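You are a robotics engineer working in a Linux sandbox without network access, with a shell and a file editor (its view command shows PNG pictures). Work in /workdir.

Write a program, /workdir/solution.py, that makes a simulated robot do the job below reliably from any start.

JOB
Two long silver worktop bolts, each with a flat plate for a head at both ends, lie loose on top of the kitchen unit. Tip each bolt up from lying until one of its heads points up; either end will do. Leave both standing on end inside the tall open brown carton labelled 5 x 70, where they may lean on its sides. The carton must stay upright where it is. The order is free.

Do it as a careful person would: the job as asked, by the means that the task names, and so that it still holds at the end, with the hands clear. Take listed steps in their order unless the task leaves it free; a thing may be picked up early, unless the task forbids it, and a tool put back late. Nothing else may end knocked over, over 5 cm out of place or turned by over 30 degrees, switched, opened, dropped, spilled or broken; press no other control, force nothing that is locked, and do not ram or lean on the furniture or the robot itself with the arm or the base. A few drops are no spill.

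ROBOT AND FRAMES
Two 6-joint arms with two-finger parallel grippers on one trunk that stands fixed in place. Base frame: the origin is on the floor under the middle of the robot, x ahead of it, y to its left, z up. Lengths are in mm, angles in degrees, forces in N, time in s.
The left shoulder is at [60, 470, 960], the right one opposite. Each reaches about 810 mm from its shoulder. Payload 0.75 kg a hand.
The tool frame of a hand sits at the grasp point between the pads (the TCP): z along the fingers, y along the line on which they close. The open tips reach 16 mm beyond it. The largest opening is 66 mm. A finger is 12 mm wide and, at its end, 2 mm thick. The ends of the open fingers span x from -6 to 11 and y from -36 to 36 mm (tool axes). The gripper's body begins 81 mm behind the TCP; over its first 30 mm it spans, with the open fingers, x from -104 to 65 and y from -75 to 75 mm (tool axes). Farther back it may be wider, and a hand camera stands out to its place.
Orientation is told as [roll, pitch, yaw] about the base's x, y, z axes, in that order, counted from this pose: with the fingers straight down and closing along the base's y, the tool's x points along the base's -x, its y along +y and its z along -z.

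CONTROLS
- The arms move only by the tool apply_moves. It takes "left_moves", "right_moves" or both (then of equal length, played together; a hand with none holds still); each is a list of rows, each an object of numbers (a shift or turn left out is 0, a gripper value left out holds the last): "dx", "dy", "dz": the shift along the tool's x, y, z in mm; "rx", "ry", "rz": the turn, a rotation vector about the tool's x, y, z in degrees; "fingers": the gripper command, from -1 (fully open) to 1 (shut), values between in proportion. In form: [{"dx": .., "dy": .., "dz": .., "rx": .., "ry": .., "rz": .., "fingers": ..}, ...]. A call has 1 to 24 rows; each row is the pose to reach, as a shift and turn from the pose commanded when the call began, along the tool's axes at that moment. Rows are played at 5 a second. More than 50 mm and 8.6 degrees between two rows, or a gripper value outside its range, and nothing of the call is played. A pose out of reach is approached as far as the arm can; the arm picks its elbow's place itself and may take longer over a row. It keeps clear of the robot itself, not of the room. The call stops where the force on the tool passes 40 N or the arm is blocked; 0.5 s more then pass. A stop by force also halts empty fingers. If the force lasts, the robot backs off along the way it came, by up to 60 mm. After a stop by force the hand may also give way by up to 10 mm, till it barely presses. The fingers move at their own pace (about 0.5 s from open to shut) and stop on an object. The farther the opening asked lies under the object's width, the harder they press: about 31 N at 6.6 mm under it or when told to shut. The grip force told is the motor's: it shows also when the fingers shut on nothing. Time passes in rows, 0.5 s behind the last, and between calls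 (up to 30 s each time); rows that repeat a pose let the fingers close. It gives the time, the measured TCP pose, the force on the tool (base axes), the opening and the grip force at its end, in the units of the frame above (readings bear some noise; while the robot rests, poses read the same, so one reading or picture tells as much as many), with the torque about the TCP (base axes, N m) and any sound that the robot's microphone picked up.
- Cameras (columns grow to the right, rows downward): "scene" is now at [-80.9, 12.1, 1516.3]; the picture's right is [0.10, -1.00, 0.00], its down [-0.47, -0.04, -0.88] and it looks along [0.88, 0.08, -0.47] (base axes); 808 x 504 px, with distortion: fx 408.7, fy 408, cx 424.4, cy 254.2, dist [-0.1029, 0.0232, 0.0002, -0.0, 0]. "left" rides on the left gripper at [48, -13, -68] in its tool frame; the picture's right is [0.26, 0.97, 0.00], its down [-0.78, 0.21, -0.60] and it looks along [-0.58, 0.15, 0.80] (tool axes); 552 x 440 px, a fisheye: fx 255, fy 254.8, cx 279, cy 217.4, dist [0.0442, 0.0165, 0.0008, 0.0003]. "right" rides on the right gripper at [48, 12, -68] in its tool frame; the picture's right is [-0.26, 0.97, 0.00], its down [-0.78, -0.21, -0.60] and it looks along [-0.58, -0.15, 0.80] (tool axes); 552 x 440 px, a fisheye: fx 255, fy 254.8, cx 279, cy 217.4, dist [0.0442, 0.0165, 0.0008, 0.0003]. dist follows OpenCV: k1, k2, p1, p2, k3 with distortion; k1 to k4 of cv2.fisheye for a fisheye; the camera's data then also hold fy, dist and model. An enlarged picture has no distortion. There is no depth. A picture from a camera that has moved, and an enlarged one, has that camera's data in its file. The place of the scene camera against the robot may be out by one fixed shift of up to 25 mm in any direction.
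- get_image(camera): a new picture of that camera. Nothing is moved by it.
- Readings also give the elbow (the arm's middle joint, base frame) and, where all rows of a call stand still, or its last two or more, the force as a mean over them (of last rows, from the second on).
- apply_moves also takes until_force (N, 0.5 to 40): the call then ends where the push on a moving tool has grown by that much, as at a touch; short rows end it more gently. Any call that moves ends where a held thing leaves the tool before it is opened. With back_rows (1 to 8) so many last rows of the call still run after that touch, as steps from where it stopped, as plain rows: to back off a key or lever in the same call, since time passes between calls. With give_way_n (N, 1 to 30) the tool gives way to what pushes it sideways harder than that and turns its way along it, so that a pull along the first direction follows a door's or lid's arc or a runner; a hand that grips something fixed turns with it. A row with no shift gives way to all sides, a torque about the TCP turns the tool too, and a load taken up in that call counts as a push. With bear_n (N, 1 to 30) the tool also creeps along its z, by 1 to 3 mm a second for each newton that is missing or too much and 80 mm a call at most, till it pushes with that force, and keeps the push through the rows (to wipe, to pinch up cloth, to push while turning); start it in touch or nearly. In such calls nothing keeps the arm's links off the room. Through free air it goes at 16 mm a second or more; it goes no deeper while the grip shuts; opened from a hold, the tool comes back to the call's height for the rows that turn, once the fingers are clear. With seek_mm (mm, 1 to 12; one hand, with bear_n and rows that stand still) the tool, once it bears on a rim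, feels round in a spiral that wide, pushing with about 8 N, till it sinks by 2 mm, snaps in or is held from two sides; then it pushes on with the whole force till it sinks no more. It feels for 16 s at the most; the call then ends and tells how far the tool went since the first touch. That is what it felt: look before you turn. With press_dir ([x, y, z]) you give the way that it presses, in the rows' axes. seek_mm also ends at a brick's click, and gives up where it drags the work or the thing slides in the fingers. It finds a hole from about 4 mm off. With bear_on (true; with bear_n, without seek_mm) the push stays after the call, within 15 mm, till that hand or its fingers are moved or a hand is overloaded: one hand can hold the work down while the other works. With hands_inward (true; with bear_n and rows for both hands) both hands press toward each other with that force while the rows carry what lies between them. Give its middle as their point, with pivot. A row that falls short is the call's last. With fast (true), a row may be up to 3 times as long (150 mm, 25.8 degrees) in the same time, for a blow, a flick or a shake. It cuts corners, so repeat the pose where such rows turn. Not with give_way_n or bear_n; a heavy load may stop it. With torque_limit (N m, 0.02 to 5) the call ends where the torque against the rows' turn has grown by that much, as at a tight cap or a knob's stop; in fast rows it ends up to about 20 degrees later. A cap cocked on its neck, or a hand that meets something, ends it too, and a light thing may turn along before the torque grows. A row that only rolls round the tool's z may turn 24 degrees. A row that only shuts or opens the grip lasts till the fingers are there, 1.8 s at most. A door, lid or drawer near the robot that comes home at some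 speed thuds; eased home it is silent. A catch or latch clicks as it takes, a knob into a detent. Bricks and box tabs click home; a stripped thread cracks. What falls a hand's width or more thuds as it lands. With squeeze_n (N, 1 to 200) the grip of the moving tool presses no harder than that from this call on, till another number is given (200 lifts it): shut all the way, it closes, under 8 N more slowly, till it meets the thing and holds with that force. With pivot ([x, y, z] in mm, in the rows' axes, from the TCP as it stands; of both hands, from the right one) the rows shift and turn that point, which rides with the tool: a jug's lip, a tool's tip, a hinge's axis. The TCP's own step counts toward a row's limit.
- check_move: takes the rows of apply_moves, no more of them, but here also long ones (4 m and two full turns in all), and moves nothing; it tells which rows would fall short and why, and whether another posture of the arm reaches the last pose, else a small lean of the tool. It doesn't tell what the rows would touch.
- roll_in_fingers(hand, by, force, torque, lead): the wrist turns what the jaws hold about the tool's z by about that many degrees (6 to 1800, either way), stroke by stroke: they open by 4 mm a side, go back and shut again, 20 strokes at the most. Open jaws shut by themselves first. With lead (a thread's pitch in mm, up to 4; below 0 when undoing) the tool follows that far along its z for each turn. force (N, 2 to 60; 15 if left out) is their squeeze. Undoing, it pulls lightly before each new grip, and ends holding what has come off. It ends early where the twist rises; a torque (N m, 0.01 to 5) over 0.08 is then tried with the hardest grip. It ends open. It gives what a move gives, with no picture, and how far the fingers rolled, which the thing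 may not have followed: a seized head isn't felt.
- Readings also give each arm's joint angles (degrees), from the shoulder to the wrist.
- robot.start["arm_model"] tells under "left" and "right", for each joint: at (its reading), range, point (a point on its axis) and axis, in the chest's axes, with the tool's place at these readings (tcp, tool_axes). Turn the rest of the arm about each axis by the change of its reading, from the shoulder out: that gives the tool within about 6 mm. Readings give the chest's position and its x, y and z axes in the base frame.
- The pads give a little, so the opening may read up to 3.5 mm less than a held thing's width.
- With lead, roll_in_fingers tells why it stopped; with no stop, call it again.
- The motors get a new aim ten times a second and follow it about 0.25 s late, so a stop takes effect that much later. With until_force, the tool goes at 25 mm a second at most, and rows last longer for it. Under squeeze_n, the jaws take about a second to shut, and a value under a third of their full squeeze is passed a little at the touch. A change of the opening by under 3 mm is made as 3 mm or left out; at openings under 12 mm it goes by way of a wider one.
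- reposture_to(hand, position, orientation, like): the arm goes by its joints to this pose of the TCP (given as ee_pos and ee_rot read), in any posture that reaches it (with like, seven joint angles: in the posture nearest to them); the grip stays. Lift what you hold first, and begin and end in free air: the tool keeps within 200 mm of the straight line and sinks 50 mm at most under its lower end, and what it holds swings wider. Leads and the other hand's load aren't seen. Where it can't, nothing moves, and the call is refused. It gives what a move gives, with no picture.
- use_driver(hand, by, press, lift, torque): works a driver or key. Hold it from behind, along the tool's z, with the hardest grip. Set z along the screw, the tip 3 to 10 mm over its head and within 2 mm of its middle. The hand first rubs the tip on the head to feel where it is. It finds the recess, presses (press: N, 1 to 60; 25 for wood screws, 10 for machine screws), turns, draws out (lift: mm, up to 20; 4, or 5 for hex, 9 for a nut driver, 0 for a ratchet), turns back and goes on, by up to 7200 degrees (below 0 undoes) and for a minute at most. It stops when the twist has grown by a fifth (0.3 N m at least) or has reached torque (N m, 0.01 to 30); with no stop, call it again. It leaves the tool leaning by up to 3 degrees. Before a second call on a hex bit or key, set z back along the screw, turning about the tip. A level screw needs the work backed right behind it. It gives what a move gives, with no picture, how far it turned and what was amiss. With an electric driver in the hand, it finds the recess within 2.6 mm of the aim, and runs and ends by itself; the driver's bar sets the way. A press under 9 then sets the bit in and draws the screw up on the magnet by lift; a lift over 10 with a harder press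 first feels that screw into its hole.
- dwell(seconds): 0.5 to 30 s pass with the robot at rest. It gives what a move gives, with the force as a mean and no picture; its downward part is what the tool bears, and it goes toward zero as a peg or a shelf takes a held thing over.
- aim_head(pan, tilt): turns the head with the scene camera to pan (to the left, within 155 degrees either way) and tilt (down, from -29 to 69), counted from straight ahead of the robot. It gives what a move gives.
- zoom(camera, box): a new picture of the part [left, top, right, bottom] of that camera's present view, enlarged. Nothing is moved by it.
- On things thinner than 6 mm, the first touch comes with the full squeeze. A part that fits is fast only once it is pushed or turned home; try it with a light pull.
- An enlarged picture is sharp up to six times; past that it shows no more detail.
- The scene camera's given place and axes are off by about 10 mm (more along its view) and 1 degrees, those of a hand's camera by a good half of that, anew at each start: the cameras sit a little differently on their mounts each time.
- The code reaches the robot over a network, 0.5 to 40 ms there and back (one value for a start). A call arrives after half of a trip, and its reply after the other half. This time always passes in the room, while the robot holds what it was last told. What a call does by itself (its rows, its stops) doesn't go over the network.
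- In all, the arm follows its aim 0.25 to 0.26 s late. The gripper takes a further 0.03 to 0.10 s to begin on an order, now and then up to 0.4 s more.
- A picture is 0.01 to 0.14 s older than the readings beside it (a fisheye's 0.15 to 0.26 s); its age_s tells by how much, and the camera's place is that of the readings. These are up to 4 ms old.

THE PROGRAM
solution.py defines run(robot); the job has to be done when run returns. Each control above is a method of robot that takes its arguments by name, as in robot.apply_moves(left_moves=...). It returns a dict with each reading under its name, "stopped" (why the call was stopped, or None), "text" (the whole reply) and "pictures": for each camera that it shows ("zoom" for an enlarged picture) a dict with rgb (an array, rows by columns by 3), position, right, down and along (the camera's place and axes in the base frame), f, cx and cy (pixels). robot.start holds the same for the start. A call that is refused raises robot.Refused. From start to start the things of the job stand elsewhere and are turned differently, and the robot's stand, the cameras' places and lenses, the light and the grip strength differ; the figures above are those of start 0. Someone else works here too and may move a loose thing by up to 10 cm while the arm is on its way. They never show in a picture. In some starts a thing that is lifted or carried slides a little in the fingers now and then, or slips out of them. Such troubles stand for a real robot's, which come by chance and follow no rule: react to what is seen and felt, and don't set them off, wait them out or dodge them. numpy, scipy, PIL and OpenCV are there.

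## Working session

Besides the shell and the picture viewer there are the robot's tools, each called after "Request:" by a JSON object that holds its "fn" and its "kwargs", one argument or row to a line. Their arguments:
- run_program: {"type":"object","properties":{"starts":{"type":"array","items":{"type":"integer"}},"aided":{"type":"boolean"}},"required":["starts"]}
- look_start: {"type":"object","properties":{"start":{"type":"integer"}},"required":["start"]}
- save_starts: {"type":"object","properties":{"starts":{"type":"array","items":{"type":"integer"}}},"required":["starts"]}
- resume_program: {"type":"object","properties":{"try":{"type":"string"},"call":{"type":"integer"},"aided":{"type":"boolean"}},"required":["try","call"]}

Start 0 reads:
clock: 0.0
left_ee_pos: [300.5, 470.0, 1158.0]
left_ee_rot: [0.1, 0.4, 0.0]
left_ft_force: [-0.2, -0.8, -0.2]
left_wrist_torque: [-0.06, 0.04, -0.01]
left_grip_width: 66.0
left_grip_force: 0.0
left_joint angles: [0.1, -19.3, 0.0, 90.8, -0.1, 108.9, 0.1]
left_elbow: [17.0, 470.1, 1263.1]
right_ee_pos: [300.4, -470.1, 1157.9]
right_ee_rot: [0.1, 0.4, 0.1]
right_ft_force: [1.1, 0.0, 1.0]
right_wrist_torque: [-0.03, -0.04, -0.01]
right_grip_width: 66.0
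right_grip_force: 0.0
right_joint angles: [-0.1, -19.2, 0.0, 90.8, 0.2, 108.9, -0.2]
right_elbow: [17.2, -470.2, 1262.9]
chest position: [0.0, 0.1, 960.1]
chest axes: [[1.0, 0.0, 0.0], [0.0, 1.0, 0.0], [0.0, 0.0, 1.0]]
head pan, tilt: [5.5, 27.8]
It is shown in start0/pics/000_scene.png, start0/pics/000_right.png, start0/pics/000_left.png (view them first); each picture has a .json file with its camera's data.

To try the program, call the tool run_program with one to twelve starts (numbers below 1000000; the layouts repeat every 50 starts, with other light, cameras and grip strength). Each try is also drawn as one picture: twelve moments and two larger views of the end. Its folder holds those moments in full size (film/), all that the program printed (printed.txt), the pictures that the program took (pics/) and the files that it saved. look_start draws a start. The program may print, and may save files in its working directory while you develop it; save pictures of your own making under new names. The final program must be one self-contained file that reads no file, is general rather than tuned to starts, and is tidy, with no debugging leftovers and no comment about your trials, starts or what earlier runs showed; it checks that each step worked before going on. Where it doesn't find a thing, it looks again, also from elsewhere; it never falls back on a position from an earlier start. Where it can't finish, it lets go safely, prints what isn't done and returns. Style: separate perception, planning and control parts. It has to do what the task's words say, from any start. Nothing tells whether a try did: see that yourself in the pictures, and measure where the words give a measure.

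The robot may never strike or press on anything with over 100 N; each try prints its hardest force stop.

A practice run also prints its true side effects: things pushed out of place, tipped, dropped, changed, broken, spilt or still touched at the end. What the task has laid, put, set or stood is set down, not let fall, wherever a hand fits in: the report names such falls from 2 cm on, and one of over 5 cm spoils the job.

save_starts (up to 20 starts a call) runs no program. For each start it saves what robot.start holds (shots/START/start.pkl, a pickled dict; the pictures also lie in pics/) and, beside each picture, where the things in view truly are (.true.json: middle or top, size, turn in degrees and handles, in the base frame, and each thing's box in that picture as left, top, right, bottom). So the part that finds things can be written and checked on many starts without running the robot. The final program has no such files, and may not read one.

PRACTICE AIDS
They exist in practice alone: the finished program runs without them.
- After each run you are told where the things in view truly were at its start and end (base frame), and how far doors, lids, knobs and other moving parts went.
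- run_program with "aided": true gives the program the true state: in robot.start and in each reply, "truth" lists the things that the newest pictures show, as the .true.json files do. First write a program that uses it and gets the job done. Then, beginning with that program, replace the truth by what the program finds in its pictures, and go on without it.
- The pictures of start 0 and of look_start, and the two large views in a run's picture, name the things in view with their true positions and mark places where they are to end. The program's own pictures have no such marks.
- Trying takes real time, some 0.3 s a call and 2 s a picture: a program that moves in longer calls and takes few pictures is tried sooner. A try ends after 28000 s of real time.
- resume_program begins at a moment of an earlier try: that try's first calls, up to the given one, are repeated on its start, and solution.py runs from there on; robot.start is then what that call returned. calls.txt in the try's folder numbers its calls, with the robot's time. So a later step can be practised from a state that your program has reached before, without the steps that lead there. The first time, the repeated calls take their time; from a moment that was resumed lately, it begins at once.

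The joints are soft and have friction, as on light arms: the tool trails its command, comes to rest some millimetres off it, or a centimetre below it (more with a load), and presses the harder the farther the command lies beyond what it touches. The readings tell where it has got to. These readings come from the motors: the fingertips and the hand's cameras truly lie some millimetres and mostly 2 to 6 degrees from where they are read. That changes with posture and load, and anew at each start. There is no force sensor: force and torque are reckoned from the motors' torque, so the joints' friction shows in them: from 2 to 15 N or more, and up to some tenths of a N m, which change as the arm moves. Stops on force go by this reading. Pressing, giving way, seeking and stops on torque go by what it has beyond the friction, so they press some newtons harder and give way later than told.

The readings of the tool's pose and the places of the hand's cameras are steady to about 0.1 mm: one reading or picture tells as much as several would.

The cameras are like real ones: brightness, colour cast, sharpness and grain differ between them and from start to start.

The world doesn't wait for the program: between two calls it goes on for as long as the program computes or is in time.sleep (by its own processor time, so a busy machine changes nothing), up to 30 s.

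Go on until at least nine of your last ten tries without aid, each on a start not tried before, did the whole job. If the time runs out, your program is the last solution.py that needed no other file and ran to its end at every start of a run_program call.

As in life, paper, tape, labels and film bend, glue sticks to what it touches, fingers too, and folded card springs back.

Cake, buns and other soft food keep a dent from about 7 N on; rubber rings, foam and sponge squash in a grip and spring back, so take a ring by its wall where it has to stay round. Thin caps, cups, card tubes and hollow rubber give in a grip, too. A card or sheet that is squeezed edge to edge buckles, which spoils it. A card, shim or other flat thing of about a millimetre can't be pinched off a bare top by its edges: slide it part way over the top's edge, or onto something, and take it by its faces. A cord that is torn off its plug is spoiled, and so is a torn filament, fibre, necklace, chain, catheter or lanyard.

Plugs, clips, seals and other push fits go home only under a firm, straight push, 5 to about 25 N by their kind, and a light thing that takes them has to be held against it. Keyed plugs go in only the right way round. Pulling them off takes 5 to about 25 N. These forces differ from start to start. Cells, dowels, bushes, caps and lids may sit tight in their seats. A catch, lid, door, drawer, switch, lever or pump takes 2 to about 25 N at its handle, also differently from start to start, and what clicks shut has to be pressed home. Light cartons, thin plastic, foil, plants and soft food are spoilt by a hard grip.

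```bash
cd /workdir; ls -laR . | head -50; cat start0/pics/*.json; nproc; free -g; python3 -c "import cv2, numpy, scipy; print(cv2.__version__, numpy.__version__, scipy.__version__)"; pip list 2>/dev/null
```

```text
.:
total 16
drwxr-xr-x  4 agent agent 4096 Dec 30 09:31 .
drwxr-xr-x 22 root  root  4096 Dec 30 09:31 ..
drwxr-xr-x  2 agent agent 4096 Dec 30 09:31 pics
drwxr-xr-x  3 agent agent 4096 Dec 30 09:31 start0

./pics:
total 8
drwxr-xr-x 2 agent agent 4096 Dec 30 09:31 .
drwxr-xr-x 4 agent agent 4096 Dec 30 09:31 ..

./start0:
total 12
drwxr-xr-x 3 agent agent 4096 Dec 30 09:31 .
drwxr-xr-x 4 agent agent 4096 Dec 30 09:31 ..
drwxr-xr-x 2 agent agent 4096 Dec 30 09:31 pics

./start0/pics:
total 1016
drwxr-xr-x 2 agent agent   4096 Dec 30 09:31 .
drwxr-xr-x 3 agent agent   4096 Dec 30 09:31 ..
-rw-r--r-- 1 agent agent    270 Jan  1  1970 000_left.json
-rw-r--r-- 1 agent agent 271016 Jan  1  1970 000_left.png
-rw-r--r-- 1 agent agent    273 Jan  1  1970 000_right.json
-rw-r--r-- 1 agent agent 289511 Jan  1  1970 000_right.png
-rw-r--r-- 1 agent agent    270 Jan  1  1970 000_scene.json
-rw-r--r-- 1 agent agent 452303 Jan  1  1970 000_scene.png
{"position": [253.7, 456.4, 1225.7], "right": [-0.257, 0.9664, 0.0029], "down": [0.7797, 0.2056, 0.5914], "along": [0.5709, 0.1542, -0.8064], "f": 255.0, "cx": 279.0, "cy": 217.4, "fy": 254.8, "dist": [0.0442, 0.0165, 0.0008, 0.0003], "model": "fisheye", "age_s": 0.196}{"position": [252.6, -457.1, 1226.2], "right": [0.2537, 0.9673, 0.0002], "down": [0.7805, -0.2049, 0.5907], "along": [0.5714, -0.1497, -0.8069], "f": 255.0, "cx": 279.0, "cy": 217.4, "fy": 254.8, "dist": [0.0442, 0.0165, 0.0008, 0.0003], "model": "fisheye", "age_s": 0.166}{"position": [-80.9, 12.1, 1516.3], "right": [0.0953, -0.9955, 0.0], "down": [-0.465, -0.0445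, -0.8842], "along": [0.8802, 0.0842, -0.4672], "f": 408.7, "cx": 424.4, "cy": 254.2, "fy": 408.0, "dist": [-0.1029, 0.0232, 0.0002, -0.0, 0], "model": "radial", "age_s": 0.048}2
               total        used        free      shared  buff/cache   available
Mem:               3           0           3           0           0           3
Swap:              0           0           0
4.12.0 2.3.5 1.16.1
```

View /workdir/start0/pics/000_scene.png

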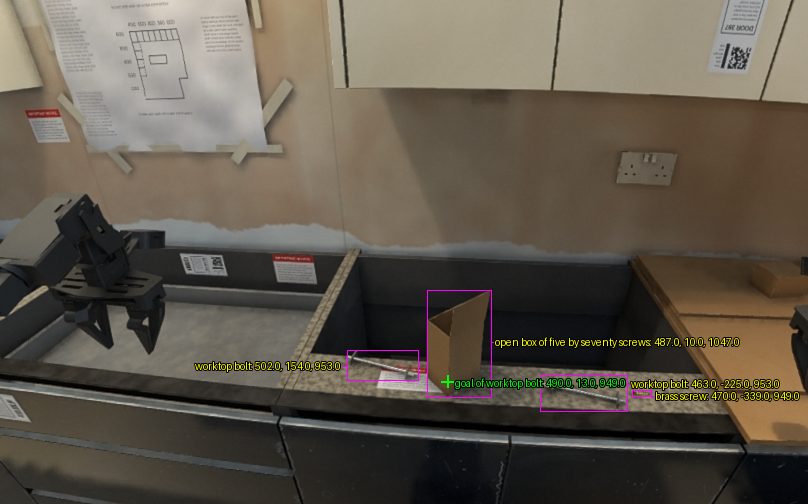

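View /workdir/start0/pics/000_right.png

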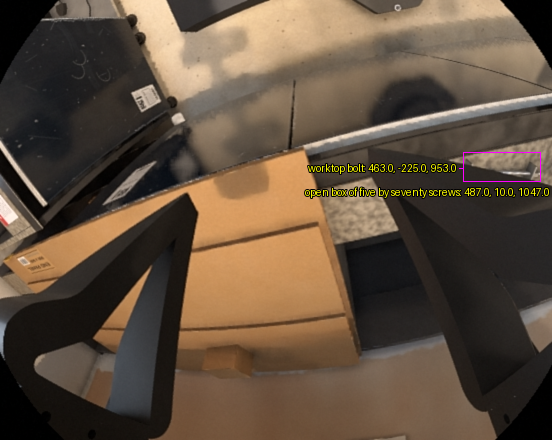

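View /workdir/start0/pics/000_left.png

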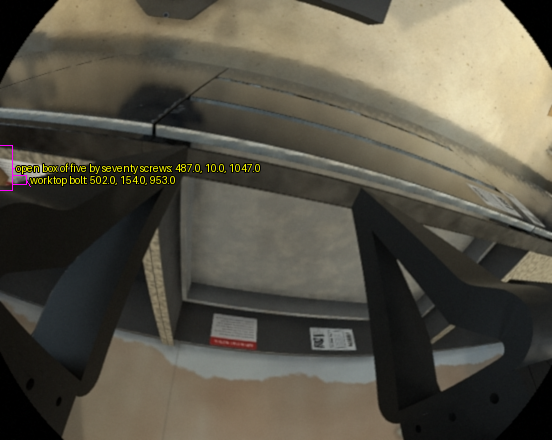

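Request:
{"fn": "save_starts", "kwargs": {
  "starts": [0,1,2,3,4,5,6,7,8,9,10,11,12,13,14,15,16,17,18,19]
}}

```text
shots/0: start.pkl, pics/000_scene.true.json, pics/000_right.true.json, pics/000_left.true.json
shots/1: start.pkl, pics/000_scene.true.json, pics/000_right.true.json, pics/000_left.true.json
shots/2: start.pkl, pics/000_scene.true.json, pics/000_right.true.json, pics/000_left.true.json
shots/3: start.pkl, pics/000_scene.true.json, pics/000_right.true.json, pics/000_left.true.json
shots/4: start.pkl, pics/000_scene.true.json, pics/000_right.true.json, pics/000_left.true.json
shots/5: start.pkl, pics/000_scene.true.json, pics/000_right.true.json, pics/000_left.true.json
shots/6: start.pkl, pics/000_scene.true.json, pics/000_right.true.json, pics/000_left.true.json
shots/7: start.pkl, pics/000_scene.true.json, pics/000_right.true.json, pics/000_left.true.json
shots/8: start.pkl, pics/000_scene.true.json, pics/000_right.true.json, pics/000_left.true.json
shots/9: start.pkl, pics/000_scene.true.json, pics/000_right.true.json, pics/000_left.true.json
shots/10: start.pkl, pics/000_scene.true.json, pics/000_right.true.json, pics/000_left.true.json
shots/11: start.pkl, pics/000_scene.true.json, pics/000_right.true.json, pics/000_left.true.json
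shots/12: start.pkl, pics/000_scene.true.json, pics/000_right.true.json, pics/000_left.true.json
shots/13: start.pkl, pics/000_scene.true.json, pics/000_right.true.json, pics/000_left.true.json
shots/14: start.pkl, pics/000_scene.true.json, pics/000_right.true.json, pics/000_left.true.json
shots/15: start.pkl, pics/000_scene.true.json, pics/000_right.true.json, pics/000_left.true.json
shots/16: start.pkl, pics/000_scene.true.json, pics/000_right.true.json, pics/000_left.true.json
shots/17: start.pkl, pics/000_scene.true.json, pics/000_right.true.json, pics/000_left.true.json
shots/18: start.pkl, pics/000_scene.true.json, pics/000_right.true.json, pics/000_left.true.json
shots/19: start.pkl, pics/000_scene.true.json, pics/000_right.true.json, pics/000_left.true.json
```

Request:
{"fn": "look_start", "kwargs": {
  "start": 1
}}

```text
clock: 0.0
left_ee_pos: [300.5, 470.3, 1158.0]
left_ee_rot: [0.0, 0.4, -0.1]
left_ft_force: [0.2, 0.1, -0.6]
left_wrist_torque: [-0.01, 0.08, 0.01]
left_grip_width: 65.9
left_grip_force: 0.0
left_joint angles: [-0.1, -19.3, 0.0, 90.8, 0.1, 108.8, -0.2]
left_elbow: [17.0, 470.0, 1263.0]
right_ee_pos: [300.7, -470.1, 1158.7]
right_ee_rot: [0.0, 0.3, -0.2]
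right_ft_force: [0.6, -0.6, -0.4]
right_wrist_torque: [0.01, 0.0, 0.01]
right_grip_width: 65.9
right_grip_force: 0.1
right_joint angles: [0.0, -19.3, 0.0, 90.8, 0.0, 108.9, 0.1]
right_elbow: [17.0, -470.0, 1263.0]
chest position: [-0.0, 0.1, 960.0]
chest axes: [[1.0, 0.0, 0.0], [0.0, 1.0, 0.0], [0.0, 0.0, 1.0]]
head pan, tilt: [-11.8, 32.9]
pictures: runs/002_start1/pics/000_scene.png, runs/002_start1/pics/000_right.png, runs/002_start1/pics/000_left.png
```

```bash
cd /workdir; ls shots/0 shots/0/pics; cat shots/0/pics/000_scene.true.json; echo; python3 -c "
import pickle, numpy as np
d=pickle.load(open('shots/0/start.pkl','rb'))
for k,v in d.items():
    if k=='pictures':
        for c,p in v.items():
            print(c,{a:(b.shape if hasattr(b,'shape') and a=='rgb' else b) for a,b in p.items()})
    else: print(k,':',v)
"
```

```text
shots/0:
pics
start.pkl

shots/0/pics:
000_left.json
000_left.png
000_left.true.json
000_right.json
000_right.png
000_right.true.json
000_scene.json
000_scene.png
000_scene.true.json
{"time_s": 0.0, "things": [{"name": "worktop bolt", "centre": [463.0, -225.0, 953.0], "size": [150.0, 30.0, 16.0], "yaw": 76.0, "tilt": 0, "foot_top_z": [945.0, 961.0], "box": [540, 375, 627, 411]}, {"name": "open box of five by seventy screws", "centre": [487.0, 10.0, 1047.0], "size": [80.0, 68.0, 205.0], "yaw": 133.0, "tilt": 0, "foot_top_z": [945.0, 1150.0], "box": [427, 290, 491, 397]}, {"name": "worktop bolt", "centre": [502.0, 154.0, 953.0], "size": [150.0, 30.0, 16.0], "yaw": -103.0, "tilt": 0, "foot_top_z": [945.0, 961.0], "box": [347, 350, 418, 380]}, {"name": "brass screw", "centre": [470.0, -339.0, 949.0], "size": [35.0, 8.0, 8.0], "yaw": -90.0, "tilt": 0, "foot_top_z": [945.0, 953.0], "box": [632, 390, 651, 396]}]}
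stopped : None
text : clock: 0.0
left_ee_pos: [300.5, 470.0, 1158.0]
left_ee_rot: [0.1, 0.4, 0.0]
left_ft_force: [-0.2, -0.8, -0.2]
left_wrist_torque: [-0.06, 0.04, -0.01]
left_grip_width: 66.0
left_grip_force: 0.0
left_joint angles: [0.1, -19.3, 0.0, 90.8, -0.1, 108.9, 0.1]
left_elbow: [17.0, 470.1, 1263.1]
right_ee_pos: [300.4, -470.1, 1157.9]
right_ee_rot: [0.1, 0.4, 0.1]
right_ft_force: [1.1, 0.0, 1.0]
right_wrist_torque: [-0.03, -0.04, -0.01]
right_grip_width: 66.0
right_grip_force: 0.0
right_joint angles: [-0.1, -19.2, 0.0, 90.8, 0.2, 108.9, -0.2]
right_elbow: [17.2, -470.2, 1262.9]
chest position: [0.0, 0.1, 960.1]
chest axes: [[1.0, 0.0, 0.0], [0.0, 1.0, 0.0], [0.0, 0.0, 1.0]]
head pan, tilt: [5.5, 27.8]
clock : 0.0
left_ee_pos : [300.5, 470.0, 1158.0]
left_ee_rot : [0.1, 0.4, 0.0]
left_ft_force : [-0.2, -0.8, -0.2]
left_wrist_torque : [-0.06, 0.04, -0.01]
left_grip_width : 66.0
left_grip_force : 0.0
left_joint angles : [0.1, -19.3, 0.0, 90.8, -0.1, 108.9, 0.1]
left_elbow : [17.0, 470.1, 1263.1]
right_ee_pos : [300.4, -470.1, 1157.9]
right_ee_rot : [0.1, 0.4, 0.1]
right_ft_force : [1.1, 0.0, 1.0]
right_wrist_torque : [-0.03, -0.04, -0.01]
right_grip_width : 66.0
right_grip_force : 0.0
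right_joint angles : [-0.1, -19.2, 0.0, 90.8, 0.2, 108.9, -0.2]
right_elbow : [17.2, -470.2, 1262.9]
chest position : [0.0, 0.1, 960.1]
chest axes : [[1.0, 0.0, 0.0], [0.0, 1.0, 0.0], [0.0, 0.0, 1.0]]
head pan, tilt : [5.5, 27.8]
scene {'position': array([ -80.9,   12.1, 1516.3]), 'right': array([ 0.0953, -0.9955,  0.    ]), 'down': array([-0.465 , -0.0445, -0.8842]), 'along': array([ 0.8802,  0.0842, -0.4672]), 'f': 408.7, 'cx': 424.4, 'cy': 254.2, 'fy': 408.0, 'dist': array([-0.1029,  0.0232,  0.0002, -0.    ,  0.    ]), 'model': 'radial', 'age_s': 0.048, 'rgb': (504, 808, 3)}
right {'position': array([ 252.6, -457.1, 1226.2]), 'right': array([2.537e-01, 9.673e-01, 2.000e-04]), 'down': array([ 0.7805, -0.2049,  0.5907]), 'along': array([ 0.5714, -0.1497, -0.8069]), 'f': 255.0, 'cx': 279.0, 'cy': 217.4, 'fy': 254.8, 'dist': array([0.0442, 0.0165, 0.0008, 0.0003]), 'model': 'fisheye', 'age_s': 0.166, 'rgb': (440, 552, 3)}
left {'position': array([ 253.7,  456.4, 1225.7]), 'right': array([-0.257 ,  0.9664,  0.0029]), 'down': array([0.7797, 0.2056, 0.5914]), 'along': array([ 0.5709,  0.1542, -0.8064]), 'f': 255.0, 'cx': 279.0, 'cy': 217.4, 'fy': 254.8, 'dist': array([0.0442, 0.0165, 0.0008, 0.0003]), 'model': 'fisheye', 'age_s': 0.196, 'rgb': (440, 552, 3)}
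arm_model : {'left': {'at': [0.12, -19.27, 0.0, 90.83, -0.11, 108.88, 0.08], 'range': [[-175.0, 175.0], [-104.0, 70.0], [0.0, 0.0], [2.0, 178.0], [-175.0, 175.0], [-105.0, 126.0], [-175.0, 175.0]], 'point': [[60.0, 470.0, -48.1], [60.0, 470.0, 0.0], [60.0, 470.0, 0.0], [17.2, 470.1, 302.8], [207.0, 469.7, 366.1], [301.8, 469.5, 397.7], [301.0, 469.7, 293.0]], 'axis': [[0.0, 0.0, -1.0], [0.0021, 1.0, 0.0], [0.0, 0.0, 0.0], [0.0021, 1.0, 0.0], [-0.9487, 0.002, -0.3163], [0.0015, 1.0, 0.0018], [0.0077, -0.0018, 1.0]], 'slides': [False, False, False, False, False, False, False], 'tcp': [300.4, 469.8, 198.0], 'tool_axes': [[-1.0, -0.0008, 0.007], [-0.0008, 1.0, 0.0018], [-0.007, 0.0018, -1.0]]}, 'right': {'at': [-0.11, -19.25, 0.0, 90.81, 0.15, 108.88, -0.24], 'range': [[-175.0, 175.0], [-104.0, 70.0], [0.0, 0.0], [2.0, 178.0], [-175.0, 175.0], [-105.0, 126.0], [-175.0, 175.0]], 'point': [[60.0, -470.0, -48.0], [60.0, -470.0, 0.0], [60.0, -470.0, 0.0], [17.3, -469.9, 302.9], [207.1, -470.3, 366.1], [301.9, -470.5, 397.7], [301.1, -470.2, 293.0]], 'axis': [[0.0, 0.0, 1.0], [0.002, 1.0, 0.0], [0.0, 0.0, 0.0], [0.002, 1.0, 0.0], [0.9487, -0.0019, 0.3163], [0.0011, 1.0, 0.0025], [-0.0077, 0.0025, -1.0]], 'slides': [False, False, False, False, False, False, False], 'tcp': [300.5, -470.0, 198.0], 'tool_axes': [[-1.0, -0.0023, 0.0069], [-0.0023, 1.0, 0.0025], [-0.0069, 0.0025, -1.0]]}}
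```

Request:
{"fn": "save_starts", "kwargs": {
  "starts": [20,21,22,23,24,25,26,27,28,29]
}}

```text
shots/20: start.pkl, pics/000_scene.true.json, pics/000_right.true.json, pics/000_left.true.json
shots/21: start.pkl, pics/000_scene.true.json, pics/000_right.true.json, pics/000_left.true.json
shots/22: start.pkl, pics/000_scene.true.json, pics/000_right.true.json, pics/000_left.true.json
shots/23: start.pkl, pics/000_scene.true.json, pics/000_right.true.json, pics/000_left.true.json
shots/24: start.pkl, pics/000_scene.true.json, pics/000_right.true.json, pics/000_left.true.json
shots/25: start.pkl, pics/000_scene.true.json, pics/000_right.true.json, pics/000_left.true.json
shots/26: start.pkl, pics/000_scene.true.json, pics/000_right.true.json, pics/000_left.true.json
shots/27: start.pkl, pics/000_scene.true.json, pics/000_right.true.json, pics/000_left.true.json
shots/28: start.pkl, pics/000_scene.true.json, pics/000_right.true.json, pics/000_left.true.json
shots/29: start.pkl, pics/000_scene.true.json, pics/000_right.true.json, pics/000_left.true.json
```

```bash
cd /workdir; python3 -c "
import json,pickle
for i in range(30):
    t=json.load(open(f'shots/{i}/pics/000_scene.true.json'))
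    d=pickle.load(open(f'shots/{i}/start.pkl','rb'))
    print(i, d['head pan, tilt'], d['left_ee_pos'], d['chest position'], d['pictures']['scene']['f'])
    for x in t['things']: print('    ',x['name'][:12],x['centre'],x['size'],x['yaw'],x['tilt'],x['foot_top_z'])
"
```

```text
0 [5.5, 27.8] [300.5, 470.0, 1158.0] [0.0, 0.1, 960.1] 408.7
     worktop bolt [463.0, -225.0, 953.0] [150.0, 30.0, 16.0] 76.0 0 [945.0, 961.0]
     open box of  [487.0, 10.0, 1047.0] [80.0, 68.0, 205.0] 133.0 0 [945.0, 1150.0]
     worktop bolt [502.0, 154.0, 953.0] [150.0, 30.0, 16.0] -103.0 0 [945.0, 961.0]
     brass screw [470.0, -339.0, 949.0] [35.0, 8.0, 8.0] -90.0 0 [945.0, 953.0]
1 [-11.8, 32.9] [300.5, 470.3, 1158.0] [-0.0, 0.1, 960.0] 487.9
     worktop bolt [399.0, -346.0, 953.0] [150.0, 30.0, 16.0] -98.0 0 [945.0, 961.0]
     open box of  [398.0, -148.0, 1047.0] [80.0, 68.0, 205.0] -75.0 0 [945.0, 1150.0]
     worktop bolt [377.0, 32.0, 953.0] [150.0, 30.0, 16.0] 87.0 0 [945.0, 961.0]
     brass screw [370.0, -485.0, 949.0] [35.0, 8.0, 8.0] -90.0 0 [945.0, 953.0]Traceback (most recent call last):
  File "<string>", line 7, in <module>
    for x in t['things']: print('    ',x['name'][:12],x['centre'],x['size'],x['yaw'],x['tilt'],x['foot_top_z'])
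                                                                  ~^^^^^^^^
KeyError: 'size'
```

```bash
cd /workdir; mkdir -p dbg; python3 -c "
import json,pickle,cv2,numpy as np
ims=[]
for i in range(12):
    d=pickle.load(open(f'shots/{i}/start.pkl','rb'))
    im=d['pictures']['scene']['rgb'][:,:,::-1].copy()
    cv2.putText(im,str(i),(10,40),0,1.2,(0,255,255),2)
    ims.append(cv2.resize(im,(606,378),interpolation=cv2.INTER_AREA))
cv2.imwrite('dbg/m.png',np.vstack([np.hstack(ims[k:k+3]) for k in range(0,12,3)]))
"
```

```text
(no output)
```

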